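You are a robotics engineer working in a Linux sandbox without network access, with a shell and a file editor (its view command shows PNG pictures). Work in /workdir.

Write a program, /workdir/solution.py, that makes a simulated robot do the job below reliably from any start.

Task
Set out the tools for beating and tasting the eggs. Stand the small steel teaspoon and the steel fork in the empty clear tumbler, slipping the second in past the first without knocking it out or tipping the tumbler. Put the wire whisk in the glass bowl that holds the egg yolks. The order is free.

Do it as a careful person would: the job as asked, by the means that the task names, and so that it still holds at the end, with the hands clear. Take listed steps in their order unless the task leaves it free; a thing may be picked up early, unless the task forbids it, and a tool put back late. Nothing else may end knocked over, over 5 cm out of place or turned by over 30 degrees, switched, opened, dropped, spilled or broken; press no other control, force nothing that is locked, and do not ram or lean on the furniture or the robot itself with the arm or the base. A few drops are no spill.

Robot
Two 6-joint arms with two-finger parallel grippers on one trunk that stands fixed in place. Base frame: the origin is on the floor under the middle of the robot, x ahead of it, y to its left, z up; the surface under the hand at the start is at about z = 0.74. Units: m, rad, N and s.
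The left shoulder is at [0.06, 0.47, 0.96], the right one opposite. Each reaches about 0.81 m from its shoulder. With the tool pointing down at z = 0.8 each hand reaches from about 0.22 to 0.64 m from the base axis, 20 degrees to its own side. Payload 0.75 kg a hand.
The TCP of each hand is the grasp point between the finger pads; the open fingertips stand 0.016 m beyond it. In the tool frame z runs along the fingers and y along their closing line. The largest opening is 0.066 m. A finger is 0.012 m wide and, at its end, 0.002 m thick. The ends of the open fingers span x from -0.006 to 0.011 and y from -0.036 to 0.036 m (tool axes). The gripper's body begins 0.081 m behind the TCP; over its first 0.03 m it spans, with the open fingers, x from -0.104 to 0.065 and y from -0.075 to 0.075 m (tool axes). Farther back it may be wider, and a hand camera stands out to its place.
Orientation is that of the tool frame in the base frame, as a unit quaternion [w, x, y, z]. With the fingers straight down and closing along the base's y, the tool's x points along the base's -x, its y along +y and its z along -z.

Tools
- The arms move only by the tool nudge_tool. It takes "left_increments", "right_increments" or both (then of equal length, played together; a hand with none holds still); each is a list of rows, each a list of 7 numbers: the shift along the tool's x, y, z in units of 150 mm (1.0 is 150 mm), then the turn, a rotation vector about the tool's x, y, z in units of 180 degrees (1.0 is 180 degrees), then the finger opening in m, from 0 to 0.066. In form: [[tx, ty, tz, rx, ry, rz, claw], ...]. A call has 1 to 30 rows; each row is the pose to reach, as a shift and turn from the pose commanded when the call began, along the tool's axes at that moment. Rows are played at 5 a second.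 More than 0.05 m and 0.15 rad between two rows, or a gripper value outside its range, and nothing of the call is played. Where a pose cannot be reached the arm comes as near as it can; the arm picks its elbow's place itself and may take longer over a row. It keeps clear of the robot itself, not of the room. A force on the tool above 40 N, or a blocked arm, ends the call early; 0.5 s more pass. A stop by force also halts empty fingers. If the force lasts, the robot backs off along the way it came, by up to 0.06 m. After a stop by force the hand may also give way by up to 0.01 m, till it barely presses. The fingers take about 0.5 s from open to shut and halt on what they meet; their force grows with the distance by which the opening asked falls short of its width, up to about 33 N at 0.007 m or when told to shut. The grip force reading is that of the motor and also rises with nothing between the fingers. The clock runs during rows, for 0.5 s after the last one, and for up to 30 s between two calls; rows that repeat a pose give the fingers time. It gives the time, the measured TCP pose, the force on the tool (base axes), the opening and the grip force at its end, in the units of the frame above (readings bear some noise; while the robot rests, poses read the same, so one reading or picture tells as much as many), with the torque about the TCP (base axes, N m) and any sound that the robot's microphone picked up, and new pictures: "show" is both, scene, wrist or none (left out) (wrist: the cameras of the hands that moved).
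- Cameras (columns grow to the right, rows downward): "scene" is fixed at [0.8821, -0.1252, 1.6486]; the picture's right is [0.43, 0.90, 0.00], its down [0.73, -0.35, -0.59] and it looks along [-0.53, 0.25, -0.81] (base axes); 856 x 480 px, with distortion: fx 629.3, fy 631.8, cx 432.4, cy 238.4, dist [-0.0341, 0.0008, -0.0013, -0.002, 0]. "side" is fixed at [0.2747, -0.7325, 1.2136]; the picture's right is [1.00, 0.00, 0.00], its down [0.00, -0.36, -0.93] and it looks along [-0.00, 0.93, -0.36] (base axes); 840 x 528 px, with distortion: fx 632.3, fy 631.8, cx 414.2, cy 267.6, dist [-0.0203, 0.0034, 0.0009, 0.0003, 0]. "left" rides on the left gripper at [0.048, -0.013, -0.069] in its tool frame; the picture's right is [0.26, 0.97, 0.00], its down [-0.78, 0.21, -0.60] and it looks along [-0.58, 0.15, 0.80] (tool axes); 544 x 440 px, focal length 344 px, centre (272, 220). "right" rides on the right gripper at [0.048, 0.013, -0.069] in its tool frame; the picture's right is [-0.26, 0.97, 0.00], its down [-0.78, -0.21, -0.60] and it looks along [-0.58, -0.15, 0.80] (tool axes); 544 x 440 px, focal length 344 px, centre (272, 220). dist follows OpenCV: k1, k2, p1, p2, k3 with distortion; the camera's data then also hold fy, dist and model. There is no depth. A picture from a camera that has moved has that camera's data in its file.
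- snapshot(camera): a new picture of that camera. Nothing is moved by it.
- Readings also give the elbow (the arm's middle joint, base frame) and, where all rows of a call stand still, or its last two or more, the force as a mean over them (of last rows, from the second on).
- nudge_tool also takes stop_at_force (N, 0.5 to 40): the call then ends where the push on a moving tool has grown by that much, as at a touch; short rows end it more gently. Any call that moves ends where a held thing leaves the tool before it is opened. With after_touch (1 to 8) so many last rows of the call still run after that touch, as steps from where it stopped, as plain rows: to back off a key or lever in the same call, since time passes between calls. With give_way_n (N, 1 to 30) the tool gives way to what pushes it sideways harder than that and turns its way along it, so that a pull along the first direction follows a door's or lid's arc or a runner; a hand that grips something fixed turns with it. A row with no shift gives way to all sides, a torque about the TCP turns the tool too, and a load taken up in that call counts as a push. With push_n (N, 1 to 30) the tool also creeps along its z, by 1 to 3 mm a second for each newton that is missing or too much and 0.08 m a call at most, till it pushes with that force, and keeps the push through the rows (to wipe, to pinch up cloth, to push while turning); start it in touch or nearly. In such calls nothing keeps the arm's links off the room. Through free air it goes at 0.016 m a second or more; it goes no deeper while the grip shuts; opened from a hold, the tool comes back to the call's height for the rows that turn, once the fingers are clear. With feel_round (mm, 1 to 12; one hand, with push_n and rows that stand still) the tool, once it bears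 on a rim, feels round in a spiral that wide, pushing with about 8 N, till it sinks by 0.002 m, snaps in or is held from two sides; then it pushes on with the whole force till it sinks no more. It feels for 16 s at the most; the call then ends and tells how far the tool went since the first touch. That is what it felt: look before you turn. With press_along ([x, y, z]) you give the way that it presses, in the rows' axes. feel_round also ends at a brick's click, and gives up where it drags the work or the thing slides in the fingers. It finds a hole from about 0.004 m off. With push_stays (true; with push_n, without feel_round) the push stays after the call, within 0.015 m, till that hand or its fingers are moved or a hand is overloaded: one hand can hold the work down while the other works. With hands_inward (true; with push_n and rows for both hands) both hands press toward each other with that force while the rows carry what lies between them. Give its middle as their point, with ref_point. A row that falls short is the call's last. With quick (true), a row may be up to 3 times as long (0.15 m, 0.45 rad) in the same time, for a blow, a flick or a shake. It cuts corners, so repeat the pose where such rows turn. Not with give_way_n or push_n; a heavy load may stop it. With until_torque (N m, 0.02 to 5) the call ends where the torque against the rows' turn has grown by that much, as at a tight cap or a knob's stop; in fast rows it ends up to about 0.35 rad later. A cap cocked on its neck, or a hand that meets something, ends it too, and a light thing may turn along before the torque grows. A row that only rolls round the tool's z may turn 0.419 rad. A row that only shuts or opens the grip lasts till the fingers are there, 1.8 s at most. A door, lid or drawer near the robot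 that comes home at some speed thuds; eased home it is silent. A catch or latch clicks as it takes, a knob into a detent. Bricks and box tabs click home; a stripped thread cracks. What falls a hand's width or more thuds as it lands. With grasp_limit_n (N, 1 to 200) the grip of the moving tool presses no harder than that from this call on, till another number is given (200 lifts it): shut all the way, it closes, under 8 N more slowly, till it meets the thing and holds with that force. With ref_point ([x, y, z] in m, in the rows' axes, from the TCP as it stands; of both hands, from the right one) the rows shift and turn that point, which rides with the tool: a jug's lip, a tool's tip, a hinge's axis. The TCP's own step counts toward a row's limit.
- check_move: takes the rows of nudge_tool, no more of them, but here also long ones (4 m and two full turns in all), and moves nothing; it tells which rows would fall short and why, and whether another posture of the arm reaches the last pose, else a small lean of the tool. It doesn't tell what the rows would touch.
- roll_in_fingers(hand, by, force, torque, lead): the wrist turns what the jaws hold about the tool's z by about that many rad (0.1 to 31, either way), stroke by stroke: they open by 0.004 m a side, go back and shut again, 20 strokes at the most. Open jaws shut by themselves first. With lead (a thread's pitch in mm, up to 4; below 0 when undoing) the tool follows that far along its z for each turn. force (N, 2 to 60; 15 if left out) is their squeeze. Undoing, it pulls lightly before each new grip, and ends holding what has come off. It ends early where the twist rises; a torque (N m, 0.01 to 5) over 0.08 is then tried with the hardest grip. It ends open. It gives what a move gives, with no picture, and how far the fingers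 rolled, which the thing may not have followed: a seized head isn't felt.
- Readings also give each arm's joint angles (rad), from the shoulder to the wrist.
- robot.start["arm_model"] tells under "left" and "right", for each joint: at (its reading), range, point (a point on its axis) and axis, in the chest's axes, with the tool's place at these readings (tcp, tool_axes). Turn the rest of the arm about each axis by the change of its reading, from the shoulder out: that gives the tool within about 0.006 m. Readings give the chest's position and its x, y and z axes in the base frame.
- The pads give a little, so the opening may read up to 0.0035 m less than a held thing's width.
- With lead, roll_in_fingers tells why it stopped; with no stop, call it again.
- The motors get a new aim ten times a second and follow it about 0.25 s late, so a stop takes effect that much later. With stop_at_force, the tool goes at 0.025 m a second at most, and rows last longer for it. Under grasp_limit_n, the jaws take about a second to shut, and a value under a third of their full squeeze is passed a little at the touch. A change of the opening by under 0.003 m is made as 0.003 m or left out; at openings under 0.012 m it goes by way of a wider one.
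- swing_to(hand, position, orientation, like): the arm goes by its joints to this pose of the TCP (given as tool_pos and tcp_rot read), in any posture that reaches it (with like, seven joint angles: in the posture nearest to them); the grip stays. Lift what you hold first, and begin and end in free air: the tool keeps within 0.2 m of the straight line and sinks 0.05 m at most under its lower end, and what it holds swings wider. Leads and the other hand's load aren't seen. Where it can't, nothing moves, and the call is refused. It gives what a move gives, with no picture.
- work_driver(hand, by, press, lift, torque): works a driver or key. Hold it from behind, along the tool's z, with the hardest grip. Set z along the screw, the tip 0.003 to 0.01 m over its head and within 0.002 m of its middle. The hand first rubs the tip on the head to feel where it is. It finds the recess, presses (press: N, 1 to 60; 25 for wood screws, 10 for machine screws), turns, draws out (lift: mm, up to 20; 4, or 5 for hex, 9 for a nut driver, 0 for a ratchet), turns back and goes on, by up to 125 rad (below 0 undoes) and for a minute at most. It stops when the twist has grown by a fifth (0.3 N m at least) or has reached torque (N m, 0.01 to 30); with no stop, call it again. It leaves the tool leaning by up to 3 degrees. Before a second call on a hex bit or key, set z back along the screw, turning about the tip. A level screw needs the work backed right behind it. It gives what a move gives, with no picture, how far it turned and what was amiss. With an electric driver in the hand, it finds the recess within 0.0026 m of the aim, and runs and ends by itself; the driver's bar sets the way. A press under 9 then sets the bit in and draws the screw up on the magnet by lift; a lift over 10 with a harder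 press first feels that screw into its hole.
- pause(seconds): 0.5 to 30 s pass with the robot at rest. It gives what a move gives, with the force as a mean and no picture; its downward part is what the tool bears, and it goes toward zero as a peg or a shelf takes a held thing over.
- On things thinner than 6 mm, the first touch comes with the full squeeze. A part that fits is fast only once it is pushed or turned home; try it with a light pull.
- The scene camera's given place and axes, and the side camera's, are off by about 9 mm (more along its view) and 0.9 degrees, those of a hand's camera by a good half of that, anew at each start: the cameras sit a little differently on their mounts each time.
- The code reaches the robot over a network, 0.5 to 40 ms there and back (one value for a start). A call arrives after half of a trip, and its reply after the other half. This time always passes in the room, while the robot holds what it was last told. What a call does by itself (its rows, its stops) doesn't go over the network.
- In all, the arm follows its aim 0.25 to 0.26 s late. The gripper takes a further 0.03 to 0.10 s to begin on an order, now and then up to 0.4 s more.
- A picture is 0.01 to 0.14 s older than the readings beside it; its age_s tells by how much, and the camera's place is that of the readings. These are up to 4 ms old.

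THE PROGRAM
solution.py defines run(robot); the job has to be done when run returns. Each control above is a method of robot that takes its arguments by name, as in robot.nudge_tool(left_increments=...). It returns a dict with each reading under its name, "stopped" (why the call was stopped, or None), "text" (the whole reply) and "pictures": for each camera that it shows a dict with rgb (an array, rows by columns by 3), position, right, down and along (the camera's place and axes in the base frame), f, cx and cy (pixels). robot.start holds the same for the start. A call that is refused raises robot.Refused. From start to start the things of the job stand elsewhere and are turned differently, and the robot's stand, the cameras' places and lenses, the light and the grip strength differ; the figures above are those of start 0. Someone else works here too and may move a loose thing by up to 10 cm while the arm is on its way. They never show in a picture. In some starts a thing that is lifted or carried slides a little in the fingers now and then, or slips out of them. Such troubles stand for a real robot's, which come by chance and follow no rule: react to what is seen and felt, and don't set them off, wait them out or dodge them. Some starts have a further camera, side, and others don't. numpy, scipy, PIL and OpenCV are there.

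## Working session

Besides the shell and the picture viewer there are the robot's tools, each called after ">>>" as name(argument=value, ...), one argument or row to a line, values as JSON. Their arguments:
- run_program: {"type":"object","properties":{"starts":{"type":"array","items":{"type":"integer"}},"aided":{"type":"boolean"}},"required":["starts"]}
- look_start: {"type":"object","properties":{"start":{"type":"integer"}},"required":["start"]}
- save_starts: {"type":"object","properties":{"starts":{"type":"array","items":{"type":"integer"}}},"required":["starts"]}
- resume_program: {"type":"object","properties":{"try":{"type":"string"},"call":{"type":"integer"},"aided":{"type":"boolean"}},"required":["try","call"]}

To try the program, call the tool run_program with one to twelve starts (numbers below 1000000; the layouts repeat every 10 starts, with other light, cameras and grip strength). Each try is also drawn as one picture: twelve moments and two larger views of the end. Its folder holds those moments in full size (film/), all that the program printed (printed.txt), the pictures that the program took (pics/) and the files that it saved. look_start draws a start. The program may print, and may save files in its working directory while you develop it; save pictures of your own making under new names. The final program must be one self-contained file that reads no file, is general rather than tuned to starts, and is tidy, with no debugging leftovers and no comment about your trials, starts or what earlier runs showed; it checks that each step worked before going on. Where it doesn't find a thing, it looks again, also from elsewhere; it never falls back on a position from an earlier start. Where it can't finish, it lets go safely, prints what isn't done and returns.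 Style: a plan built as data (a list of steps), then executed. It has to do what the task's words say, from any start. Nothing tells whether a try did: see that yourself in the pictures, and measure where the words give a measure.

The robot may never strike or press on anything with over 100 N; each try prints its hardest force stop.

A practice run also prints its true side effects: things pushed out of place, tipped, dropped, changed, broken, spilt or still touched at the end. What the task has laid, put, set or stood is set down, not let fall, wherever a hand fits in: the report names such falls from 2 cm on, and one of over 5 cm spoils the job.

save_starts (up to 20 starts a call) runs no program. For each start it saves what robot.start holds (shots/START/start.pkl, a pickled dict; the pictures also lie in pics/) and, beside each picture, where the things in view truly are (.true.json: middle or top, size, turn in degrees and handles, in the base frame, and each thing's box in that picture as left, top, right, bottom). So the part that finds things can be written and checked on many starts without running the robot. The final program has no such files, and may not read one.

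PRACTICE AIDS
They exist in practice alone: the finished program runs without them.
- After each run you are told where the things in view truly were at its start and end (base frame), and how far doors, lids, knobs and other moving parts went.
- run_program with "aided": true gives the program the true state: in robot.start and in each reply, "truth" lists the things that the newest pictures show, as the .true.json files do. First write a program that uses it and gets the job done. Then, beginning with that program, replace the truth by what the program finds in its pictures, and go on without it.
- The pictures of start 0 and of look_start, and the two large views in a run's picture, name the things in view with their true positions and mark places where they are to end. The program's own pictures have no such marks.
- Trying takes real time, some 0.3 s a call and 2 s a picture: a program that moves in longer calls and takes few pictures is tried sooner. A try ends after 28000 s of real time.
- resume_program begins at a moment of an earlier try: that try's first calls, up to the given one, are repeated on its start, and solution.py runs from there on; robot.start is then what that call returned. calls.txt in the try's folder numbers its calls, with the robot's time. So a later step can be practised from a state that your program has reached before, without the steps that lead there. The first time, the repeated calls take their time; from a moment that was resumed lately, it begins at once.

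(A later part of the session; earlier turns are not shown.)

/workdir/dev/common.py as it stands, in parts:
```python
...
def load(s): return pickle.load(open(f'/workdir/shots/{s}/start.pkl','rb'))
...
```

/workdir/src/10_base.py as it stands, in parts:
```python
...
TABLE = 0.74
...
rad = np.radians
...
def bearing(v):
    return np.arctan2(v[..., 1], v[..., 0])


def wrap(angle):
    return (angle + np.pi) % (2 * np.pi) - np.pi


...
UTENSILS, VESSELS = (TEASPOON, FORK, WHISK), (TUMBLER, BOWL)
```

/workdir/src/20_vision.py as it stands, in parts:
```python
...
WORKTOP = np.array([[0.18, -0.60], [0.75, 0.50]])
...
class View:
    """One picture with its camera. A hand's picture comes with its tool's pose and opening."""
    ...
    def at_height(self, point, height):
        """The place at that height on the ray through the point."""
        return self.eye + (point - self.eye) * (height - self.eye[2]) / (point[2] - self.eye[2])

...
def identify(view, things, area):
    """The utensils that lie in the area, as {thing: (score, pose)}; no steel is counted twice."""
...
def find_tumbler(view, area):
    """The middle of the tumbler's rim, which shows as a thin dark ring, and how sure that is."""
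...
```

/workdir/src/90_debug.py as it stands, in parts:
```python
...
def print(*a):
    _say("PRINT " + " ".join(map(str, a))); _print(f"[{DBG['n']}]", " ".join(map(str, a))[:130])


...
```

```bash
cd /workdir; cat src/50_job*; cat src/90_debug*
```

```text
# ---------------------------------------------------------------- doing it

PARKING = np.array([0.30, 0.52, 1.08])
# Places that cover the table between them, in the order in which they are looked at.
LOOKOUTS = [lying(np.array([x, y, TABLE, np.pi / 2])) for x, y in [
    (0.36, -0.04), (0.35, -0.26), (0.36, 0.12), (0.30, -0.42), (0.46, -0.16),
    (0.29, -0.10), (0.46, -0.38), (0.50, 0.26), (0.32, 0.30), (0.54, 0.04)]]
# The match that leaves no doubt, and the one that will do in a look aimed at the thing.
SURE = {TEASPOON: 0.88, FORK: 0.88, WHISK: 0.8, TUMBLER: 0.85, BOWL: 0.7}
LIKELY = {TEASPOON: 0.76, FORK: 0.78, WHISK: 0.72, TUMBLER: 0.8, BOWL: 0.57}
SEEN_LEANING = {TEASPOON: 0.58, FORK: 0.66, WHISK: 0.6}


class Job:
    def __init__(self, robot):
        self.robot = robot
        self.arms = [Arm(robot, name) for name in ("right", "left")]
        self.table = Table(self.arms)
        self.load = self.entry = self.bowl_before = None
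        self.sought, self.missing = set(UTENSILS + VESSELS), set()

    def done(self, thing):
        return thing in self.table.placed and thing not in self.sought | self.missing

    def loose(self):
        return [thing for thing in UTENSILS if not self.done(thing)]

    # -------- getting about

    def travel(self, arm, goal):
        arm.play(self.table.route(arm, goal, self.load))

    def parked(self, arm):
        return apart(arm.aim.p, PARKING * [1, arm.side, 1]) < 0.05

    def park(self, arm):
        if not self.parked(arm):
            self.travel(arm, Pose(PARKING * [1, arm.side, 1], fingers_down(0.0)))

    def take_turn(self, arm, goal):
        """Move the other arm out of the way, then this one to the goal with its hand open."""
        for other in self.arms:
            if other is not arm:
                self.park(other)
        arm.claw = OPEN
        self.travel(arm, goal)

    # -------- finding things

    def from_afar(self, vessels):
        """Those of the vessels that the fixed camera shows clearly, with the rough places of their rims."""
        view, rims = View(self.robot.snapshot(camera="scene")["pictures"]["scene"]), {}
        self.table.note_bare_parts(view)
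        for vessel in vessels:
            rim, score = find_vessel(view, vessel, WORKTOP)
            if score >= SURE[vessel]:
                rims[vessel] = view.at_height(rim, TABLE + vessel.height)
        return rims

    def look_into(self, view, vessel, rim):
        """Strike off the utensils that the picture shows in the vessel."""
        table = self.table
        for thing in table.inside(vessel):
            score, pose = find_leaning(view, thing, vessel, rim, bearing(table.poses[thing].R[:, 0]))
            if score >= SEEN_LEANING[thing]:
                table.poses[thing] = pose + (table.rims[vessel] - rim)
                self.sought.discard(thing)
                self.missing.discard(thing)
                view.hide(thing, pose, 0.003)

    def lying_in(self, view, area):
        for thing in filter(self.done, UTENSILS):
            view.hide(thing, self.table.poses[thing], 0.025)
        return identify(view, self.loose(), area) if self.loose() else {}

    def study(self, view):
        """What a hand's picture shows, as {thing: (score, pose)}."""
        self.table.note_bare_parts(view)
        found = {}
        for vessel in VESSELS:
            if self.sought & {vessel, *self.table.inside(vessel)}:
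                rim, score = find_vessel(view, vessel, WORKTOP)
                if score > 0.55:
                    found[vessel] = score, Pose(view.at_height(rim, TABLE + vessel.height), LOOKOUTS[0].R)
                    self.look_into(view, vessel, rim)
        return found | self.lying_in(view, WORKTOP)

    def look_at(self, target):
        """Study the place with the hand that gets at it best."""
        options = [(*self.table.vantage(arm, target), arm) for arm in self.arms]
        merit, vantage, arm = max(options, key=lambda option: option[0] - 0.2 * self.parked(option[2]))
        if merit < 0:
            return {}
        self.take_turn(arm, vantage)
        return self.study(arm.look())

    def survey(self):
        """Look where the things sought were last, then at doubtful finds, then all over."""
        table = self.table
        table.rims |= self.from_afar(self.sought & set(VESSELS))
        last = {vessel: Pose(rim, LOOKOUTS[0].R) for vessel, rim in table.rims.items()} | table.poses
        queue = [(2, *item) for item in last.items()] + [(0, None, lookout) for lookout in LOOKOUTS]
        doubtful = []
        while queue and self.sought:
            _, wanted, target = queue.pop(np.argmax([urgency for urgency, _, _ in queue]))
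            if wanted and wanted not in self.sought:
                continue
            for thing, (score, pose) in self.look_at(target).items():
                aimed_at = thing is wanted and apart(pose.p, target.p) < 0.05
                if score >= (LIKELY if aimed_at else SURE)[thing]:
                    table.note(thing, pose)
                    self.sought.discard(thing)
                    self.missing.discard(thing)
                elif not any(thing is other and apart(pose.p, place) < 0.03 for other, place in doubtful):
                    doubtful.append((thing, pose.p))
                    queue.append((score - LIKELY[thing] + 0.03, thing, pose))
        self.missing |= self.sought
        self.sought = set()

    # -------- steps

    def follow(self, arm, thing, pose):
        score, pose = refit(arm.look(), thing, pose)
        if score < 0.6:
            raise Trouble(f"the {thing.name} is no longer there")
        return pose

    def check_load(self):
        if not self.load.holds():
            raise Trouble(f"the {self.load.thing.name} is not in the {self.load.arm.name} hand")

    def let_go(self):
        self.check_load()
        self.load.arm.set_fingers(self.load.opening)
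        self.load = None

    def pick(self, grip):
        """Take the utensil off the table, looking at it again at each height."""
        arm, thing, table = grip.arm, grip.thing, self.table
        self.take_turn(arm, grip.above(table.poses[thing], *APPROACH[0]))
        found = self.lying_in(arm.look(), around(table.poses[thing].p, 0.17))
        if thing not in found:
            raise Trouble(f"the {thing.name} is no longer there")
        pose = found[thing][1]
        table.note(thing, pose)
        if table.grip_merit(grip, table.poses[thing]) < 0.05:
            raise Trouble(f"the {thing.name} does not lie as expected")
        if apart(arm.aim.p, grip.above(pose, *APPROACH[0]).p) > 0.03:
            self.travel(arm, grip.above(table.poses[thing], *APPROACH[0]))
        for stage in APPROACH[1:]:
            arm.steer(grip.above(pose, *stage))
            pose = self.follow(arm, thing, pose)
            arm.claw = grip.opening
        goal = grip.above(pose, *APPROACH[-1])
        for _ in range(3):
            if apart(arm.pose.p, goal.p) > 0.003:
                arm.steer(goal + UP * (arm.pose.p[2] - goal.p[2]))
        arm.touch_down(TABLE + grip.tool().p[2])
        pose = self.follow(arm, thing, pose)
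        if abs((pose.inverse() @ arm.pose).place(UP[None] * FINGERTIP)[0, 1]) > 0.009:
            raise Trouble(f"the {thing.name} is not between the fingers")
        self.load = grip.held_at(pose)
        arm.set_fingers(0.0)
        self.check_load()
        arm.lift(0.07)
        self.check_load()

    def set_down(self, pose):
        grip, arm = self.load, self.load.arm
        tool = pose @ grip.tool()
        self.travel(arm, arm.raised(tool, 0.06))
        self.check_load()
        self.table.note(grip.thing, pose)
        arm.steer(tool + UP * 0.018)
        arm.touch_down(tool.p[2])
        self.let_go()
        arm.lift(0.08)

    def sight(self, grip, vessel):
        """Settle the way in, seeing the vessel from where the hand will work so that the arm's errors cancel."""
        arm, table = grip.arm, self.table
        for _ in range(3):
            expected, self.entry = table.best_entry(grip, vessel)
            if expected < 0.1:
                break
            goal = backed_off(arm, (self.entry.rest + table.rims[vessel]) @ grip.shut().tool(), vessel)
            self.take_turn(arm, arm.raised(goal, 0.04))
            arm.steer(goal)
            view = arm.look()
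            rim, score = find_vessel(view, vessel, around(table.rims[vessel], 0.06))
            if score < LIKELY[vessel] or (vessel is BOWL and not shows_yolks(view, rim)):
                raise Trouble(f"the {vessel.name} is no longer there")
            table.rims[vessel] = rim
            self.look_into(view, vessel, rim)
            if table.entry_merit(grip, vessel, self.entry) > min(expected - 0.2, 0.4):
                if vessel is BOWL:
                    self.bowl_before = self.from_afar([BOWL]).get(BOWL)
                return
        raise Trouble(f"the way into the {vessel.name} is not as expected")

    def tool_at(self, vessel, depth):
        return (self.entry.at(depth) + self.table.rims[vessel]) @ self.load.tool()

    def check_vessel(self, vessel, views, least):
        """The vessel's rim, made sure of again while the hand holds something over it."""
        rim = self.table.rims[vessel]
        if vessel is TUMBLER:
            rim, score = rim_past_fingers(views, rim)
            moved = score < least
        else:
            now = self.from_afar([BOWL]).get(BOWL)
            moved = now is not None and self.bowl_before is not None and apart(now, self.bowl_before) > 0.025
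        if moved:
            raise Trouble(f"the {vessel.name} is no longer there")
        return rim

    def bring(self, vessel):
        """Carry the utensil over the vessel's mouth and line it up as it now sits in the fingers."""
        arm, thing, table = self.load.arm, self.load.thing, self.table
        table.placed[thing], table.poses[thing] = vessel, self.entry.rest + table.rims[vessel]
        self.travel(arm, arm.raised(self.tool_at(vessel, 0), 0.045))
        views = [arm.look()]
        arm.steer(self.tool_at(vessel, 0))
        views.append(arm.look())
        self.check_load()
        table.rims[vessel] = self.check_vessel(vessel, views, 0.6)
        if vessel is TUMBLER:
            self.load = self.load.held_at(find_held(views, thing, arm.pose @ self.load.tool().inverse()))
        if table.entry_merit(self.load, vessel, self.entry) < -0.5:
            raise Trouble(f"the {thing.name} sits badly in the fingers")
        for _ in range(2):
            if apart(arm.pose.p, self.tool_at(vessel, 0).p) > 0.004:
                arm.steer(self.tool_at(vessel, 0))

    def lower(self, vessel):
        """Ease the utensil down to the vessel's floor; if that fails, draw it straight out again."""
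        arm, thing = self.load.arm, self.load.thing
        try:
            before, free_lag = arm.look(), 0.011
            for depth in (0.2, 0.4, 0.6, 0.75, 0.9, 1):
                arm.steer(self.tool_at(vessel, depth), 0.008)
                self.check_load()
                if arm.lag() > free_lag + 0.005:
                    arm.stop_pressing()
                    break
                free_lag = max(arm.lag(), 0.006)
                if depth == 0.4:
                    self.check_vessel(vessel, [before, arm.look()], 0.45)
            if arm.pose.p[2] > self.tool_at(vessel, 1).p[2] + 0.02:
                raise Trouble(f"something holds the {thing.name} up")
        except Trouble:
            arm.line(arm.aim + UP * (self.tool_at(vessel, 0).p[2] + 0.03 - arm.aim.p[2]), 0.012)
            raise

    def release(self, vessel):
        """Let go, back off and see that the vessel holds all that it should."""
        arm, table = self.load.arm, self.table
        self.let_go()
        self.sought |= set(table.inside(vessel))
        arm.steer(backed_off(arm, arm.pose, vessel))
        arm.set_fingers(OPEN)
        view = arm.look()
        rim, score = find_vessel(view, vessel, around(table.rims[vessel], 0.04))
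        if score > 0.55:
            self.look_into(view, vessel, rim)
        if self.sought:
            raise Trouble(f"it is not clear what the {vessel.name} holds")

    # -------- planning and mending

    def plan(self, thing, vessel):
        """The steps that bring the utensil into the vessel, by way of a handier spot if need be."""
        table = self.table
        if self.missing & {thing, vessel}:
            raise Trouble(f"the {thing.name} or the {vessel.name} is nowhere to be seen")
        steps = []
        merit, grip = table.direct(thing, vessel, table.poses[thing])
        if merit < 0.45:
            better, carrying, spot = table.stopover(thing, vessel, table.carrying_grips(thing))
            if better > merit:
                steps = [(self.pick, carrying), (self.set_down, spot)]
                merit, grip = table.direct(thing, vessel, spot)
                merit = min(merit, better)
        if merit < 0.1:
            raise Trouble(f"no hand gets at the {thing.name}")
        return steps + [(self.sight, grip, vessel), (self.pick, grip), (self.bring, vessel),
                        (self.lower, vessel), (self.release, vessel)]

    def free_hands(self):
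        """Lift both hands off the table, and lay down what one of them still holds."""
        if self.load and not self.load.holds():
            self.load.arm.set_fingers(self.load.opening)
            self.load = None
        for arm in self.arms:
            if arm.pose.p[2] < TABLE + 0.06:
                arm.lift(0.09)
            if arm.adrift:
                arm.fix_aim()
        if self.load:
            thing = self.load.thing
            self.table.rims |= self.from_afar(self.sought & set(VESSELS))
            self.set_down(self.table.stopover(thing, dict(GOALS)[thing], [(1.0, self.load)])[2])

    def attempt(self, thing, vessel):
        self.free_hands()
        self.sought |= self.missing & {thing, vessel}
        if self.sought:
            self.survey()
        if not self.done(thing):
            for step, *arguments in self.plan(thing, vessel):
                step(*arguments)

    def finish(self):
        for _ in range(3):
            with suppress(Trouble, self.robot.Refused):
                self.free_hands()
                for arm in self.arms:
                    self.park(arm)
                return


GOALS = [(TEASPOON, TUMBLER), (FORK, TUMBLER), (WHISK, BOWL)]
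ATTEMPTS = 8


def run(robot):
    job, failures = Job(robot), Counter()
    while todo := [goal for goal in GOALS if not job.done(goal[0]) and failures[goal] < ATTEMPTS]:
        goal = min(todo, key=lambda goal: failures[goal] // 3)
        job.table.whim = min(0.1 * failures[goal], 0.4)
        try:
            job.attempt(*goal)
        except (Trouble, robot.Refused) as trouble:
            print(f"{goal[0].name}: {trouble}")
            failures[goal] += 1
            job.sought |= set(goal)
    job.finish()
    for thing, vessel in GOALS:
        if not job.done(thing):
            print(f"Not done: the {thing.name} was not seen in the {vessel.name}.")

# ======== DEV ONLY ========
import pickle, time, traceback
np.set_printoptions(precision=3, suppress=True, linewidth=200)
DBG = dict(n=0, t=0.0, truth={}, shots=[], stack=[], job=None, calls=[], log=[])


def _f(x):
    if isinstance(x, Pose):
        if x.p.ndim > 1: return "poses"
        return f"<{x.p} yaw{np.degrees(bearing(x.R[:, 0])):.0f} sl{np.degrees(np.arcsin(x.R[2, 0])):.0f}>"
    if isinstance(x, (Utensil, Vessel, Arm)): return x.name
    if isinstance(x, Grip): return f"G({x.arm.name} {x.thing.name} s={x.along:.3f} a={np.degrees(x.pitch):.0f} r={np.degrees(x.roll):.0f} k={np.degrees(x.skew):.0f})"
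    if isinstance(x, Entry): return f"E(az{np.degrees(bearing(x.rest.R[:, 0])):.0f})"
    if isinstance(x, View): return "V"
    if isinstance(x, set): return '{' + ','.join(_f(v) for v in x) + '}'
    if isinstance(x, dict): return "{" + ", ".join(f"{_f(k)}:{_f(v)}" for k, v in x.items()) + "}"
    if isinstance(x, (list, tuple)): return "(" + ", ".join(_f(v) for v in x[:4]) + ")"
    if isinstance(x, (float, np.floating)): return f"{x:.3f}"
    if isinstance(x, np.ndarray): return str(x.ravel()[:6])
    return str(x)[:60]


def _say(s):
    DBG['log'].append(f"[{DBG['n']} {DBG['t']:.0f}s] " + " " * len(DBG['stack']) + s)


_print = print
def print(*a):
    _say("PRINT " + " ".join(map(str, a))); _print(f"[{DBG['n']}]", " ".join(map(str, a))[:130])


def _trace(owner, name, enter=False):
    fn = owner[name] if isinstance(owner, dict) else getattr(owner, name, None)
    if fn is None: return
    def wrapper(*a, **k):
        args = ", ".join(_f(v) for v in a if not isinstance(v, (Job, Table, View)))
        if enter:
            _say(f"{name}({args})"); DBG['stack'].append(name)
        t0 = time.process_time()
        try:
            r = fn(*a, **k)
        finally:
            if enter: DBG['stack'].pop()
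        if not enter: _say(f"{name}({args[:70]}) -> {_f(r)} [{time.process_time() - t0:.1f}s]")
        elif r is not None: _say(f"{name} -> {_f(r)}")
        return r
    if isinstance(owner, dict): owner[name] = wrapper
    else: setattr(owner, name, wrapper)


class _Robot:
    def __init__(s, robot):
        s._r = robot; s.start = robot.start; s.Refused = robot.Refused; s._note(robot.start, None)
    def _note(s, r, what):
        DBG['t'] = r.get('time', DBG['t'])
        t = r.get('truth')
        if isinstance(t, dict): t = t.get('things', t)
        for x in t or []:
            if 'centre' in x and x['name'] in ('teaspoon', 'fork', 'whisk', 'tumbler', 'glass bowl'):
                old = DBG['truth'].get(x['name'])
                if old is None or np.linalg.norm(np.subtract(old['centre'], x['centre'])) > 0.0025 or abs(old.get('tilt', 0) - x.get('tilt', 0)) > 2:
                    _say(f"   TRUE {x['name']} {x['centre']} yaw {x.get('yaw')} tilt {x.get('tilt')}")
                    DBG['truth'][x['name']] = x
        DBG['calls'].append(dict(n=DBG['n'], stack=list(DBG['stack']), **{k: v for k, v in r.items() if k not in ('pictures', 'truth', 'text', 'arm_model')}))
        if any(w in r.get('text', '') for w in ('sound', 'heard', 'thud', 'microphone')):
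            _say("   SOUND " + " | ".join(l for l in r['text'].splitlines() if any(w in l for w in ('sound', 'heard', 'thud', 'microphone')))[:200])
        job = DBG['job']
        for cam, pic in (r.get('pictures') or {}).items():
            arm = {a.name: a for a in job.arms}.get(cam) if job else None
            load = job.load if job else None
            DBG['shots'].append(dict(n=DBG['n'], cam=cam, pic={k: v for k, v in pic.items() if k != 'rgb'}, stack=list(DBG['stack']),
                p=r.get(f'{cam}_tool_pos'), q=r.get(f'{cam}_tcp_rot'), w=r.get(f'{cam}_grip_width'), mount=arm.mount if arm else None,
                load=load and (load.arm.name, load.thing.name, load.along, load.pitch), truth=dict(DBG['truth']),
                rims=job and {k.name: v for k, v in job.table.rims.items()}, poses=job and {k.name: (v.p, v.R) for k, v in job.table.poses.items()}))
    def __getattr__(s, name):
        fn = getattr(s._r, name)
        def call(**k):
            r = fn(**k); DBG['n'] += 1; s._note(r, name)
            if r.get('stopped'): _say(f"   STOPPED {r['stopped']}")
            if 'out of reach' in r.get('text', ''): _say('   SHORT ' + [l for l in r['text'].splitlines() if 'out of reach' in l][0][:200])
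            return r
        return call


def _arm_trace(name):
    fn = getattr(Arm, name)
    def wrapper(self, *a, **k):
        r = fn(self, *a, **k)
        extra = f" err {(self.pose.p - a[0].p) * 1000} {np.degrees(self.pose.angle_to(a[0])):.1f}deg" if name == 'steer' else f" {_f(a)}"
        _say(f"{self.name}.{name} p={self.pose.p} lag={((self.pose.p - self.aim.p) * 1000).round()} w={self.opening} F={DBG['calls'][-1].get(self.name + '_ft_force')}{extra}")
        return r
    setattr(Arm, name, wrapper)


for _n in ('steer', 'touch_down', 'set_fingers', 'fix_aim'): _arm_trace(_n)
for _n in ('identify', 'refit', 'find_vessel', 'shows_yolks', 'rim_past_fingers', 'find_leaning'):
    if _n in globals(): _trace(globals(), _n)
_trace(View, 'mount_error'); _trace(Grip, 'held_at')
for _n in ('direct', 'stopover'): _trace(Table, _n)
_be = Table.best_entry
def _best_entry(self, grip, vessel):
    r = _be(self, grip, vessel)
    if DBG['stack'][-1:] == ['sight']: _say(f"best_entry -> {_f(r)}")
    return r
Table.best_entry = _best_entry
for _n in ('survey', 'look_at', 'pick', 'set_down', 'sight', 'bring', 'lower', 'release', 'attempt', 'travel'): _trace(Job, _n, True)
_init = Job.__init__
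def _job_init(self, robot):
    _init(self, robot); DBG['job'] = self
Job.__init__ = _job_init
_run = run
def run(robot):
    try:
        _run(_Robot(robot))
    except Exception:
        _print(traceback.format_exc()[-900:])
    finally:
        pickle.dump(dict(shots=DBG['shots'], calls=DBG['calls']), open('data.pkl', 'wb'))
        open('trace.txt', 'w').write("\n".join(DBG['log']) + "\n")
        _print(f"END calls={DBG['n']} t={DBG['t']:.0f} cpu={time.process_time():.0f}")
```

```bash
cd /workdir; cat dev/runs.txt; cat dev/tr.sh; cat dev/rl.py; ls runs | tail -12; cat dev/sub.py
```

```text
017_start2 017_start3 017_start5 018_start4 018_start6 018_start7 018_start8 018_start9
#!/bin/sh
# tr.sh run lo hi [grep -v pattern]
awk -v lo=$2 -v hi=$3 '{n=substr($1,2)+0; if(n>=lo&&n<=hi) print}' /workdir/runs/$1*/trace.txt | grep -v -E "${4:-mount_error}" | sed -e 's/ \+/ /g' -e 's/\[ /[/g' -e 's/ \]/]/g' -e 's/\[0.18 -0.6 0.75 0.5\]/ALL/' | cut -c1-200
import sys,time,pickle,types,glob,os;sys.path.insert(0,'/workdir/dev')
exec(''.join(open('/workdir/src/'+f).read() for f in('10_base.py','20_vision.py','30_arm.py','40_plan.py')))
np.set_printoptions(precision=3,suppress=True,linewidth=170)
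TH={t.name:t for t in(TEASPOON,FORK,WHISK)}
def rundir(r): return glob.glob(f'/workdir/runs/{r}*')[0]
def shots(r):
    d=rundir(r);S=pickle.load(open(d+'/data.pkl','rb'))['shots']
    for cam in('left','right','scene','side'):
        F=sorted(glob.glob(f'{d}/pics/*_{cam}.png'),key=lambda f:int(os.path.basename(f).split('_')[0]));C=[s for s in S if s['cam']==cam]
        if len(F)!=len(C): print('mismatch',d,cam,len(F),len(C))
        for s,f in zip(C,F): s['file']=f;s['run']=os.path.basename(d)
        M=[s['mount'] for s in C if s['mount'] is not None]
        for s in C:
            if s['mount'] is None: s['mount']=M[-1] if M else np.zeros(3)
    return S
def shot(r,n,cam=None): return min((s for s in shots(r) if cam is None or s['cam']==cam),key=lambda s:abs(s['n']-n-0.1))
def view(s):
    pic=dict(s['pic'],rgb=cv2.imread(s['file'])[...,::-1].copy())
    if s['p'] is None: v=View(pic)
    else: v=View(pic,Pose(np.array(s['p']),Rotation.from_quat(np.roll(s['q'],-1)).as_matrix()),s['w'],s['mount'])
    v.bgr=pic['rgb'][...,::-1].copy();return v
def draw(v,thing,pose,col=(0,255,0),im=None):
    im=v.bgr if im is None else im
    m,st,h=sections(v,thing,Pose(pose.p[None],pose.R[None]))
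    for k in(-1,1):
        for u in (m+k*h[...,None]*st)[0,:SECTIONS]: cv2.circle(im,tuple(np.round(u).astype(int)),1,col,-1)
    return im
def ring(v,rim,r,col=(255,0,255)):
    for u in v.project(rim+CIRCLE*r): cv2.circle(v.bgr,tuple(np.round(u).astype(int)),1,col,-1)
def tile(out,ims,cols=4,sc=0.7,labels=None):
    ims=[cv2.resize(i,None,fx=sc,fy=sc,interpolation=cv2.INTER_AREA if sc<1 else cv2.INTER_CUBIC) for i in ims]
    h=max(i.shape[0] for i in ims);w=max(i.shape[1] for i in ims);W=np.zeros((-(-len(ims)//cols)*h,cols*w,3),np.uint8)
    for k,i in enumerate(ims):
        if labels: cv2.putText(i,str(labels[k]),(3,12),0,0.42,(0,255,255),1)
        W[k//cols*h:k//cols*h+i.shape[0],k%cols*w:k%cols*w+i.shape[1]]=i
    cv2.imwrite(f'/workdir/pics/{out}.png',W)
def true_lying(s,name):
    t=s['truth'][name];return lying(np.r_[t['centre'][:2],TABLE,rad(t['yaw'])])
013_start5
014_start5
015_start5
016_start5
017_start2
017_start3
017_start5
018_start4
018_start6
018_start7
018_start8
018_start9
def sub(f,a,b):
    s=open('/workdir/src/'+f).read(); assert s.count(a)==1,(f,a,s.count(a)); open('/workdir/src/'+f,'w').write(s.replace(a,b))
```

```bash
cd /workdir; sh dev/tr.sh 018_start8 0 40 'mount_error|steer|set_fingers' | cut -c1-190 | head -120
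```

```text
[0 0s] TRUE teaspoon [0.396, -0.049, 0.747] yaw 169.0 tilt 0
[0 0s] TRUE fork [0.44, -0.12, 0.751] yaw 0.0 tilt 0
[0 0s] TRUE whisk [0.477, -0.342, 0.767] yaw 89.0 tilt 0
[0 0s] TRUE glass bowl [0.633, 0.271, 0.783] yaw 0.0 tilt 0
[0 0s] TRUE tumbler [0.417, 0.053, 0.786] yaw 165.0 tilt 0
[0 0s] attempt(teaspoon, tumbler)
[1 1s] right.fix_aim p=[0.263 -0.12 1.088] lag=[-1. -1. 4.] w=0.066 F=[-8.8, -15.5, -11.5] ()
[2 2s] left.fix_aim p=[0.269 0.107 1.069] lag=[-1. 1. 3.] w=0.066 F=[-9.0, 16.4, -10.7] ()
[2 2s] survey()
[3 2s] find_vessel(bowl of yolks, ALL) -> ([0.644 0.24 0.835], 0.887) [0.1s]
[3 2s] find_vessel(tumbler, ALL) -> ([0.422 0.036 0.837], 0.979) [0.5s]
[3 2s] look_at(<[0.639 0.251 0.825] yaw90 sl0>)
[3 2s] travel(right, <[0.3 -0.52 1.08] yaw180 sl-0>)
[4 6s] travel(left, <[0.576 0.488 0.998] yaw105 sl-20>)
[6 11s] find_vessel(tumbler, ALL) -> ([0.638 -0.353 0.84], 0.354) [0.2s]
[6 11s] find_vessel(bowl of yolks, ALL) -> ([0.642 0.265 0.836], 0.709) [0.1s]
[6 11s] identify((teaspoon, fork, whisk), ALL) -> {} [2.2s]
[6 11s] look_at -> {bowl of yolks:(0.709, <[0.646 0.251 0.825] yaw90 sl0>)}
[6 11s] look_at(<[0.418 0.04 0.832] yaw90 sl0>)
[6 11s] travel(left, <[0.418 0.211 1.078] yaw90 sl-0>)
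[8 17s] find_vessel(tumbler, ALL) -> ([0.41 0.038 0.841], 1.000) [0.2s]
[8 17s] identify((teaspoon, fork, whisk), ALL) -> {teaspoon:(0.883, <[0.388 -0.077 0.744] yaw167 sl0>), fork:(0.913, <[0.433 -0.154 0.743] yaw-1 sl0>), whisk:(0.842, <[0.467 -0.442 0.738] ya
[8 17s] look_at -> {tumbler:(1.000, <[0.41 0.031 0.832] yaw90 sl0>), teaspoon:(0.883, <[0.388 -0.077 0.744] yaw167 sl0>), fork:(0.913, <[0.433 -0.154 0.743] yaw-1 sl0>), whisk:(0.842, <[0.46
[8 17s] direct(teaspoon, tumbler, <[0.388 -0.077 0.74] yaw167 sl0>) -> (0.616, G(right teaspoon s=0.113 a=2 r=0 k=-10)) [0.2s]
[8 17s] sight(G(right teaspoon s=0.113 a=2 r=0 k=-10), tumbler)
[8 17s] best_entry -> (0.924, E(az-170))
[8 17s] travel(left, <[0.3 0.52 1.08] yaw180 sl-0>)
[9 23s] travel(right, <[0.37 0.024 0.95] yaw10 sl71>)
[13 32s] find_vessel(tumbler, [0.35 -0.029 0.47 0.091]) -> ([0.421 0.027 0.812], 1.000) [0.0s]
[13 32s] best_entry -> (-1.062, E(az-170))
[13 32s] PRINT teaspoon: the way into the tumbler is not as expected
[13 32s] attempt(teaspoon, tumbler)
[13 32s] survey()
[14 32s] find_vessel(tumbler, ALL) -> ([0.422 0.036 0.837], 0.979) [0.4s]
[14 32s] look_at(<[0.418 0.04 0.832] yaw90 sl0>)
[14 32s] travel(right, <[0.418 -0.172 1.045] yaw-90 sl-10>)
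[16 38s] find_vessel(tumbler, ALL) -> ([0.417 0.066 0.853], 1.000) [0.2s]
[16 38s] identify((teaspoon, fork, whisk), ALL) -> {teaspoon:(0.897, <[0.384 -0.021 0.747] yaw163 sl0>), fork:(0.980, <[0.421 -0.098 0.744] yaw-5 sl0>)} [2.3s]
[16 38s] look_at -> {tumbler:(1.000, <[0.417 0.091 0.832] yaw90 sl0>), teaspoon:(0.897, <[0.384 -0.021 0.747] yaw163 sl0>), fork:(0.980, <[0.421 -0.098 0.744] yaw-5 sl0>)}
[16 38s] direct(teaspoon, tumbler, <[0.384 -0.021 0.74] yaw163 sl0>) -> (-0.117, G(right teaspoon s=0.113 a=2 r=0 k=0)) [0.2s]
[16 38s] stopover(teaspoon, tumbler, ((0.892, G(right teaspoon s=0.068 a=12 r=-12 k=0)),) -> (0.923, G(right teaspoon s=0.068 a=12 r=-12 k=0), <[0.38 0. 0.74] yaw135 sl0>) [3.3s]
[16 38s] direct(teaspoon, tumbler, <[0.38 0. 0.74] yaw135 sl0>) -> (0.923, G(right teaspoon s=0.113 a=12 r=0 k=0)) [0.2s]
[16 38s] pick(G(right teaspoon s=0.068 a=12 r=-12 k=0))
[16 38s] travel(right, <[0.428 -0.043 0.87] yaw-14 sl-12>)
[18 48s] identify((teaspoon, fork, whisk), [0.214 -0.191 0.554 0.149]) -> {teaspoon:(0.807, <[0.389 -0.045 0.75] yaw165 sl0>)} [2.5s]
[20 52s] refit(teaspoon, <[0.389 -0.045 0.75] yaw165 sl0>) -> (0.981, <[0.393 -0.047 0.749] yaw163 sl2>) [0.1s]
[21 54s] TRUE teaspoon [0.34, -0.015, 0.747] yaw 167.0 tilt 18
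[22 55s] refit(teaspoon, <[0.393 -0.047 0.749] yaw163 sl2>) -> (0.557, <[0.383 -0.031 0.756] yaw158 sl1>) [0.1s]
[22 55s] PRINT teaspoon: the teaspoon is no longer there
[22 55s] attempt(teaspoon, tumbler)
[23 56s] survey()
[24 56s] find_vessel(tumbler, ALL) -> ([0.422 0.036 0.837], 0.979) [0.5s]
[24 56s] look_at(<[0.418 0.04 0.832] yaw90 sl0>)
[24 56s] travel(right, <[0.418 -0.206 1.005] yaw-90 sl-20>)
[26 61s] find_vessel(tumbler, ALL) -> ([0.691 0.344 0.85], 0.354) [0.2s]
[26 61s] identify((teaspoon, fork, whisk), ALL) -> {teaspoon:(0.836, <[0.34 0.038 0.742] yaw157 sl0>), fork:(0.826, <[0.436 -0.097 0.747] yaw-7 sl0>)} [2.2s]
[26 61s] look_at -> {teaspoon:(0.836, <[0.34 0.038 0.742] yaw157 sl0>), fork:(0.826, <[0.436 -0.097 0.747] yaw-7 sl0>)}
[26 61s] look_at(<[0.389 -0.045 0.74] yaw165 sl0>)
[26 61s] travel(right, <[0.224 -0. 0.986] yaw165 sl-0>)
[28 67s] find_vessel(tumbler, ALL) -> ([0.704 -0.248 0.808], 0.750) [0.1s]
[28 67s] identify((teaspoon, fork, whisk), ALL) -> {teaspoon:(0.900, <[0.32 -0.021 0.738] yaw161 sl0>), fork:(0.887, <[0.398 -0.124 0.737] yaw-2 sl0>)} [2.6s]
[28 67s] look_at -> {tumbler:(0.750, <[0.655 -0.223 0.832] yaw90 sl0>), teaspoon:(0.900, <[0.32 -0.021 0.738] yaw161 sl0>), fork:(0.887, <[0.398 -0.124 0.737] yaw-2 sl0>)}
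[28 67s] look_at(<[0.36 -0.04 0.74] yaw90 sl0>)
[28 67s] travel(right, <[0.36 -0.211 0.986] yaw-90 sl-0>)
[30 74s] find_vessel(tumbler, ALL) -> ([0.426 0.058 0.846], 0.979) [0.1s]
[30 74s] identify((teaspoon, fork, whisk), ALL) -> {teaspoon:(0.867, <[0.343 0.019 0.737] yaw157 sl0>), fork:(0.825, <[0.429 -0.107 0.74] yaw-7 sl0>)} [2.2s]
[30 74s] look_at -> {tumbler:(0.979, <[0.431 0.08 0.832] yaw90 sl0>), teaspoon:(0.867, <[0.343 0.019 0.737] yaw157 sl0>), fork:(0.825, <[0.429 -0.107 0.74] yaw-7 sl0>)}
[30 74s] direct(teaspoon, tumbler, <[0.32 -0.021 0.74] yaw161 sl0>) -> (0.811, G(right teaspoon s=0.113 a=2 r=0 k=10)) [0.2s]
[30 74s] sight(G(right teaspoon s=0.113 a=2 r=0 k=10), tumbler)
[30 74s] best_entry -> (0.867, E(az-90))
[30 74s] travel(right, <[0.431 0.039 0.95] yaw90 sl71>)
[34 86s] find_vessel(tumbler, [0.371 0.02 0.491 0.14]) -> ([0.433 0.043 0.839], 1.000) [0.0s]
[34 86s] pick(G(right teaspoon s=0.113 a=2 r=0 k=10))
[34 86s] travel(right, <[0.406 -0.054 0.866] yaw-9 sl-2>)
[37 96s] identify((teaspoon, fork, whisk), [0.15 -0.191 0.49 0.149]) -> {teaspoon:(0.868, <[0.332 -0.006 0.745] yaw160 sl0>)} [2.1s]
[37 96s] PRINT teaspoon: the teaspoon does not lie as expected
[37 96s] attempt(fork, tumbler)
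[37 96s] survey()
[38 96s] find_vessel(tumbler, ALL) -> ([0.425 0.032 0.841], 0.875) [0.4s]
[38 96s] look_at(<[0.418 0.04 0.832] yaw90 sl0>)
[38 96s] travel(right, <[0.418 -0.172 1.045] yaw-90 sl-10>)
[40 102s] find_vessel(tumbler, ALL) -> ([0.417 0.067 0.853], 1.000) [0.2s]
[40 102s] identify((teaspoon, fork, whisk), ALL) -> {teaspoon:(0.830, <[0.329 0.026 0.742] yaw160 sl0>), fork:(0.990, <[0.422 -0.099 0.747] yaw-5 sl0>)} [2.0s]
[40 102s] look_at -> {tumbler:(1.000, <[0.417 0.092 0.832] yaw90 sl0>), teaspoon:(0.830, <[0.329 0.026 0.742] yaw160 sl0>), fork:(0.990, <[0.422 -0.099 0.747] yaw-5 sl0>)}
[40 102s] look_at(<[0.332 -0.006 0.74] yaw160 sl0>)
[40 102s] travel(right, <[0.161 0.008 0.986] yaw175 sl-0>)
```

```bash
cd /workdir; export OMP_NUM_THREADS=1; ls shots/0 shots/0/pics; cat dev/e1.py; cat > dev/s1.py <<'E'
from rl import *
import json
for k in map(int,sys.argv[1:]):
    st=pickle.load(open(f'/workdir/shots/{k}/start.pkl','rb'))
    T=json.load(open(glob.glob(f'/workdir/shots/{k}/pics/*scene.true.json')[0]))
    T=T['things'] if isinstance(T,dict) else T
    T={t['name']:t for t in T}
    v=View(st['pictures']['scene'])
    f=identify(v,UTENSILS,WORKTOP);o=f'{k}: '
    for th in UTENSILS:
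        t=T.get(th.name)
        if th in f and t:
            s,p=f[th];q=v.at_height(p.p,TABLE);o+=f"{th.name} {s:.2f} {((q[:2]-t['centre'][:2])*1000).round()} {np.degrees(wrap(bearing(p.R[:,0])-rad(t['yaw']))):.0f} | "
        else: o+=f'{th.name} --{th in f} {t is not None} | '
    r,s=find_tumbler(v,WORKTOP);o+=f"tumbler {s:.2f} {((v.at_height(r,TABLE+.092)[:2]-T['tumbler']['centre'][:2])*1000).round()}"
    print(o,flush=True)
E
cd dev; (python3 s1.py 0 1 2 3 4 5 6 7 8 9 > /tmp/a.txt &  python3 s1.py 10 11 12 13 14 15 16 17 18 19 > /tmp/b.txt; wait); cat /tmp/a.txt /tmp/b.txt
```

```text
shots/0:
pics
start.pkl

shots/0/pics:
000_left.json
000_left.png
000_left.true.json
000_right.json
000_right.png
000_right.true.json
000_scene.json
000_scene.png
000_scene.true.json
000_side.json
000_side.png
000_side.true.json
exec(open('/workdir/dev/rl.py').read())
from multiprocessing import Pool
# identify on all open-hand pictures of these runs against the truth
def one(s):
    v=view(s);out=[]
    lie={k:t for k,t in s['truth'].items() if k in TH and t['centre'][2]<0.775}
    if not lie: return out
    f=identify(v,[TH[k] for k in lie],WORKTOP)
    for k,t in lie.items():
        th=TH[k];P=true_lying(s,k);vis=v.sample(v.clear,v.project(P.place(th.spine[:SECTIONS]))).mean()
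        d=np.linalg.norm(P.p-v.eye)
        if th in f:
            sc,p=f[th];ok=apart(p.p,P.p)<0.045 and abs(wrap(bearing(p.R[:,0])-rad(t['yaw'])))<0.25
        else: sc,ok=0,None
        out.append((s['run'],s['n'],k,vis,d,sc,ok))
    return out
if __name__=='__main__':
    S=[s for r in sys.argv[1:] for s in shots(r) if s['p'] is not None and s['w']>0.06 and s['stack'][-1:] in(['look_at'],['pick'])]
    R=sum(Pool(2).map(one,S),[])
    for k in TH:
        V=[r for r in R if r[2]==k and r[3]>0.9 and r[4]<0.42]
        print(k,len(V),'found',sum(r[6]==True for r in V),'scores',np.percentile([r[5] for r in V],[0,10,25,50]).round(2))
        print('  missed',[(r[0][-6:],r[1],round(r[3],2)) for r in V if r[6]!=True])
        print('  false',[(r[0][-6:],r[1],round(r[3],2),round(r[5],2)) for r in R if r[2]==k and r[6]==False])
0: teaspoon 0.91 [-22.  26.] -1 | fork 0.99 [-23.  23.] -1 | whisk 0.69 [-17.  21.] -0 | tumbler 1.00 [-19.  24.]
1: teaspoon 0.92 [-11.  -3.] 0 | fork 0.96 [-13.  -3.] 0 | whisk --False True | tumbler 1.00 [-11.  -2.]
2: teaspoon 0.84 [ 29. -13.] 1 | fork 0.96 [27. -7.] -1 | whisk 0.65 [20. 87.] 5 | tumbler 0.94 [ 27. -16.]
3: teaspoon 0.87 [10. 10.] -0 | fork 0.91 [14. 12.] 1 | whisk 0.62 [16. 14.] -1 | tumbler 0.56 [22. 10.]
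4: teaspoon 0.86 [-23.  23.] 1 | fork 0.91 [-19.  21.] -0 | whisk 0.61 [-11.  17.] 2 | tumbler 0.90 [-20.  22.]
5: teaspoon 0.91 [  2. -16.] 2 | fork 0.97 [  5. -14.] 1 | whisk 0.65 [  7. -14.] 1 | tumbler 0.94 [  3. -19.]
6: teaspoon 0.90 [19. -9.] -0 | fork 0.98 [ 18. -10.] -1 | whisk 0.78 [ 20. -10.] 0 | tumbler 1.00 [ 20. -10.]
7: teaspoon 0.94 [19. -0.] 1 | fork 0.96 [18.  0.] -1 | whisk 0.65 [25. -2.] 2 | tumbler 0.73 [23. -0.]
8: teaspoon 0.86 [ -1. -14.] 1 | fork 0.92 [ -2. -15.] -1 | whisk --False True | tumbler 0.98 [  1. -13.]
9: teaspoon 0.86 [ 39. -15.] 1 | fork 0.99 [ 31. -10.] -1 | whisk --False True | tumbler 1.00 [ 31. -14.]
10: teaspoon 0.69 [  0. -26.] 4 | fork 0.67 [  3. -28.] 3 | whisk --False True | tumbler 0.85 [  1. -23.]
11: teaspoon 0.93 [-8. -6.] -0 | fork 0.94 [-7. -5.] 0 | whisk --False True | tumbler 1.00 [-6. -6.]
12: teaspoon 0.96 [-10.  -4.] 1 | fork 0.98 [-9. -4.] -0 | whisk --False True | tumbler 1.00 [-9. -2.]
13: teaspoon 0.94 [-12.  -9.] 0 | fork 0.98 [-10.  -8.] 1 | whisk 0.66 [-5. -7.] 0 | tumbler 0.83 [-10.  -8.]
14: teaspoon 0.96 [-22.  13.] 1 | fork 0.97 [-19.  12.] -0 | whisk --False True | tumbler 1.00 [-20.  13.]
15: teaspoon 0.99 [22.  3.] 2 | fork 0.97 [26.  4.] 0 | whisk --False True | tumbler 0.69 [19. -1.]
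16: teaspoon 0.88 [ 3. -6.] 1 | fork 0.95 [ 3. -6.] 0 | whisk --False True | tumbler 1.00 [ 3. -6.]
17: teaspoon 0.96 [16.  3.] 2 | fork 0.91 [21.  5.] 1 | whisk --False True | tumbler 0.60 [101.  -5.]
18: teaspoon 0.98 [-3. 21.] 1 | fork 0.93 [-2. 23.] 2 | whisk --False True | tumbler 1.00 [-3. 19.]
19: teaspoon 0.86 [14. -0.] 1 | fork 0.95 [14.  2.] -1 | whisk 0.62 [13.  0.] 1 | tumbler 0.79 [13. -0.]
```

```bash
cd /workdir; sh dev/tr.sh 018_start4 0 60 'mount_error|steer|set_fingers|travel|look_at\(|fix_aim|survey' | cut -c1-175 | head -70
```

```text
[0 0s] TRUE teaspoon [0.295, -0.004, 0.747] yaw -136.0 tilt 0
[0 0s] TRUE fork [0.319, -0.126, 0.751] yaw 13.0 tilt 0
[0 0s] TRUE whisk [0.32, -0.31, 0.766] yaw -19.0 tilt 0
[0 0s] TRUE glass bowl [0.583, 0.271, 0.783] yaw 0.0 tilt 0
[0 0s] TRUE tumbler [0.41, 0.031, 0.786] yaw 86.0 tilt 0
[0 0s] attempt(teaspoon, tumbler)
[3 2s] find_vessel(tumbler, ALL) -> ([0.4 0.046 0.841], 0.875) [0.4s]
[3 2s] find_vessel(bowl of yolks, ALL) -> ([0.577 0.277 0.84], 0.811) [0.1s]
[6 9s] find_vessel(tumbler, ALL) -> ([0.405 0.025 0.835], 1.000) [0.2s]
[6 9s] find_vessel(bowl of yolks, ALL) -> ([0.573 0.266 0.815], 0.542) [0.1s]
[6 9s] identify((teaspoon, fork, whisk), ALL) -> {teaspoon:(0.803, <[0.29 -0.018 0.739] yaw-134 sl0>), fork:(0.917, <[0.313 -0.138 0.746] yaw15 sl0>), whisk:(0.662, <[0.275 -0
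[6 9s] look_at -> {tumbler:(1.000, <[0.406 0.023 0.832] yaw90 sl0>), teaspoon:(0.803, <[0.29 -0.018 0.739] yaw-134 sl0>), fork:(0.917, <[0.313 -0.138 0.746] yaw15 sl0>), whisk
[8 15s] find_vessel(bowl of yolks, ALL) -> ([0.583 0.267 0.834], 0.949) [0.1s]
[8 15s] identify((teaspoon, fork, whisk), ALL) -> {teaspoon:(0.668, <[0.446 -0.037 0.737] yaw87 sl0>)} [2.2s]
[8 15s] look_at -> {bowl of yolks:(0.949, <[0.586 0.261 0.825] yaw90 sl0>), teaspoon:(0.668, <[0.446 -0.037 0.737] yaw87 sl0>)}
[10 21s] identify((teaspoon, fork, whisk), ALL) -> {teaspoon:(0.840, <[0.289 -0.01 0.745] yaw-135 sl0>), fork:(0.890, <[0.311 -0.136 0.743] yaw15 sl0>), whisk:(0.656, <[0.282 
[10 21s] look_at -> {teaspoon:(0.840, <[0.289 -0.01 0.745] yaw-135 sl0>), fork:(0.890, <[0.311 -0.136 0.743] yaw15 sl0>), whisk:(0.656, <[0.282 -0.325 0.74] yaw-21 sl0>)}
[12 26s] identify((teaspoon, fork, whisk), ALL) -> {teaspoon:(0.799, <[0.293 -0.011 0.742] yaw-133 sl0>), fork:(0.888, <[0.319 -0.13 0.746] yaw16 sl0>), whisk:(0.673, <[0.28 -
[12 26s] look_at -> {teaspoon:(0.799, <[0.293 -0.011 0.742] yaw-133 sl0>), fork:(0.888, <[0.319 -0.13 0.746] yaw16 sl0>), whisk:(0.673, <[0.28 -0.317 0.74] yaw-18 sl0>)}
[14 30s] identify((teaspoon, fork, whisk), ALL) -> {fork:(0.687, <[0.318 -0.127 0.747] yaw16 sl0>), whisk:(0.650, <[0.336 -0.351 0.734] yaw-19 sl0>)} [2.2s]
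[14 30s] look_at -> {fork:(0.687, <[0.318 -0.127 0.747] yaw16 sl0>), whisk:(0.650, <[0.336 -0.351 0.734] yaw-19 sl0>)}
[16 35s] identify((teaspoon, fork, whisk), ALL) -> {teaspoon:(0.845, <[0.299 -0.02 0.741] yaw-132 sl0>), fork:(0.868, <[0.329 -0.141 0.745] yaw17 sl0>)} [2.4s]
[16 35s] look_at -> {teaspoon:(0.845, <[0.299 -0.02 0.741] yaw-132 sl0>), fork:(0.868, <[0.329 -0.141 0.745] yaw17 sl0>)}
[19 45s] identify((teaspoon, fork, whisk), ALL) -> {teaspoon:(0.785, <[0.3 0.057 0.739] yaw-138 sl0>), fork:(0.743, <[0.319 -0.091 0.742] yaw9 sl0>)} [2.4s]
[19 45s] look_at -> {teaspoon:(0.785, <[0.3 0.057 0.739] yaw-138 sl0>), fork:(0.743, <[0.319 -0.091 0.742] yaw9 sl0>)}
[21 51s] identify((teaspoon, fork, whisk), ALL) -> {} [2.4s]
[21 51s] look_at -> {}
[23 56s] identify((teaspoon, fork, whisk), ALL) -> {teaspoon:(0.849, <[0.288 -0.013 0.744] yaw-138 sl0>), fork:(0.864, <[0.307 -0.133 0.74] yaw11 sl0>)} [2.5s]
[23 56s] look_at -> {teaspoon:(0.849, <[0.288 -0.013 0.744] yaw-138 sl0>), fork:(0.864, <[0.307 -0.133 0.74] yaw11 sl0>)}
[25 61s] identify((teaspoon, fork, whisk), ALL) -> {teaspoon:(0.908, <[0.28 0.051 0.74] yaw-139 sl0>), fork:(0.697, <[0.311 -0.085 0.739] yaw8 sl0>)} [2.4s]
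[25 61s] look_at -> {teaspoon:(0.908, <[0.28 0.051 0.74] yaw-139 sl0>), fork:(0.697, <[0.311 -0.085 0.739] yaw8 sl0>)}
[28 70s] identify((teaspoon, fork, whisk), ALL) -> {teaspoon:(0.745, <[0.3 -0.043 0.738] yaw-132 sl0>), fork:(0.814, <[0.328 -0.178 0.741] yaw15 sl0>)} [2.5s]
[28 70s] look_at -> {teaspoon:(0.745, <[0.3 -0.043 0.738] yaw-132 sl0>), fork:(0.814, <[0.328 -0.178 0.741] yaw15 sl0>)}
[30 76s] identify((teaspoon, fork, whisk), ALL) -> {teaspoon:(0.887, <[0.31 -0.037 0.742] yaw-131 sl0>), fork:(0.840, <[0.345 -0.17 0.742] yaw20 sl0>)} [2.3s]
[30 76s] look_at -> {teaspoon:(0.887, <[0.31 -0.037 0.742] yaw-131 sl0>), fork:(0.840, <[0.345 -0.17 0.742] yaw20 sl0>)}
[32 81s] identify((teaspoon, fork, whisk), ALL) -> {teaspoon:(0.645, <[0.437 -0.009 0.737] yaw76 sl0>), whisk:(0.635, <[0.354 -0.489 0.734] yaw112 sl0>)} [1.7s]
[32 81s] look_at -> {teaspoon:(0.645, <[0.437 -0.009 0.737] yaw76 sl0>), whisk:(0.635, <[0.354 -0.489 0.734] yaw112 sl0>)}
[35 90s] identify((teaspoon, fork, whisk), ALL) -> {whisk:(0.866, <[0.324 -0.329 0.744] yaw-17 sl0>)} [1.9s]
[35 90s] look_at -> {whisk:(0.866, <[0.324 -0.329 0.744] yaw-17 sl0>)}
[35 90s] direct(teaspoon, tumbler, <[0.31 -0.037 0.74] yaw-131 sl0>) -> (-1.127, G(right teaspoon s=0.113 a=2 r=0 k=0)) [0.2s]
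[35 90s] stopover(teaspoon, tumbler, ((0.700, G(right teaspoon s=0.068 a=0 r=12 k=0)), () -> (0.898, G(right teaspoon s=0.068 a=0 r=12 k=0), <[0.305 0. 0.74] yaw-75 sl0>) [2.7
[35 90s] direct(teaspoon, tumbler, <[0.305 0. 0.74] yaw-75 sl0>) -> (0.957, G(left teaspoon s=0.113 a=12 r=0 k=0)) [0.1s]
[35 90s] pick(G(right teaspoon s=0.068 a=0 r=12 k=0))
[38 103s] identify((teaspoon, fork, whisk), [0.14 -0.207 0.48 0.133]) -> {teaspoon:(0.804, <[0.295 -0.015 0.74] yaw-137 sl0>), fork:(0.733, <[0.319 -0.144 0.74] yaw13 sl0>)} [
[40 108s] refit(teaspoon, <[0.295 -0.015 0.74] yaw-137 sl0>) -> (0.968, <[0.296 -0.014 0.74] yaw-137 sl-0>) [0.1s]
[41 109s] TRUE teaspoon [0.322, 0.045, 0.757] yaw -136.0 tilt 21
[42 110s] refit(teaspoon, <[0.296 -0.014 0.74] yaw-137 sl-0>) -> (0.592, <[0.278 -0.003 0.742] yaw-140 sl1>) [0.1s]
[42 110s] PRINT teaspoon: the teaspoon is no longer there
[42 110s] attempt(teaspoon, tumbler)
[43 112s] TRUE teaspoon [0.32, 0.043, 0.747] yaw -134.0 tilt 18
[44 112s] find_vessel(tumbler, ALL) -> ([0.401 0.045 0.843], 0.875) [0.3s]
[46 117s] find_vessel(tumbler, ALL) -> ([0.401 0.023 0.833], 1.000) [0.1s]
[46 117s] identify((teaspoon, fork, whisk), ALL) -> {teaspoon:(0.878, <[0.304 0.04 0.739] yaw-137 sl0>)} [1.8s]
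[46 117s] look_at -> {tumbler:(1.000, <[0.401 0.024 0.832] yaw90 sl0>), teaspoon:(0.878, <[0.304 0.04 0.739] yaw-137 sl0>)}
[48 122s] identify((teaspoon, fork, whisk), ALL) -> {teaspoon:(0.901, <[0.317 0.029 0.741] yaw-136 sl0>), fork:(0.922, <[0.312 -0.14 0.742] yaw12 sl0>)} [2.1s]
[48 122s] look_at -> {teaspoon:(0.901, <[0.317 0.029 0.741] yaw-136 sl0>), fork:(0.922, <[0.312 -0.14 0.742] yaw12 sl0>)}
[48 122s] direct(teaspoon, tumbler, <[0.317 0.029 0.74] yaw-136 sl0>) -> (-1.108, G(left teaspoon s=0.113 a=32 r=0 k=0)) [0.2s]
[48 122s] stopover(teaspoon, tumbler, ((-0.580, G(right teaspoon s=0.068 a=-12 r=12 k=-12) -> (-0.380, G(right teaspoon s=0.068 a=-12 r=12 k=-12), <[0.305 0.05 0.74] yaw-120 s
[48 122s] direct(teaspoon, tumbler, <[0.305 0.05 0.74] yaw-120 sl0>) -> (0.725, G(left teaspoon s=0.113 a=32 r=0 k=0)) [0.1s]
[48 122s] PRINT teaspoon: no hand gets at the teaspoon
[48 122s] attempt(teaspoon, tumbler)
[49 122s] find_vessel(tumbler, ALL) -> ([0.402 0.045 0.843], 0.875) [0.3s]
[51 130s] find_vessel(tumbler, ALL) -> ([0.4 0.023 0.832], 1.000) [0.1s]
[51 130s] identify((teaspoon, fork, whisk), ALL) -> {teaspoon:(0.891, <[0.304 0.041 0.737] yaw-137 sl0>)} [2.1s]
[51 130s] look_at -> {tumbler:(1.000, <[0.4 0.023 0.832] yaw90 sl0>), teaspoon:(0.891, <[0.304 0.041 0.737] yaw-137 sl0>)}
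[51 130s] direct(teaspoon, tumbler, <[0.304 0.041 0.74] yaw-137 sl0>) -> (-0.543, G(left teaspoon s=0.113 a=32 r=0 k=10)) [0.2s]
[51 130s] stopover(teaspoon, tumbler, ((-0.036, G(left teaspoon s=0.068 a=12 r=22 k=0)), ) -> (0.164, G(left teaspoon s=0.068 a=12 r=22 k=0), <[0.305 0.05 0.74] yaw-120 sl0>) 
[51 130s] direct(teaspoon, tumbler, <[0.305 0.05 0.74] yaw-120 sl0>) -> (0.753, G(left teaspoon s=0.113 a=32 r=0 k=10)) [0.2s]
[51 130s] pick(G(left teaspoon s=0.068 a=12 r=22 k=0))
[54 144s] identify((teaspoon, fork, whisk), [0.134 -0.129 0.474 0.211]) -> {teaspoon:(0.627, <[0.308 0.035 0.742] yaw-133 sl0>)} [2.0s]
```

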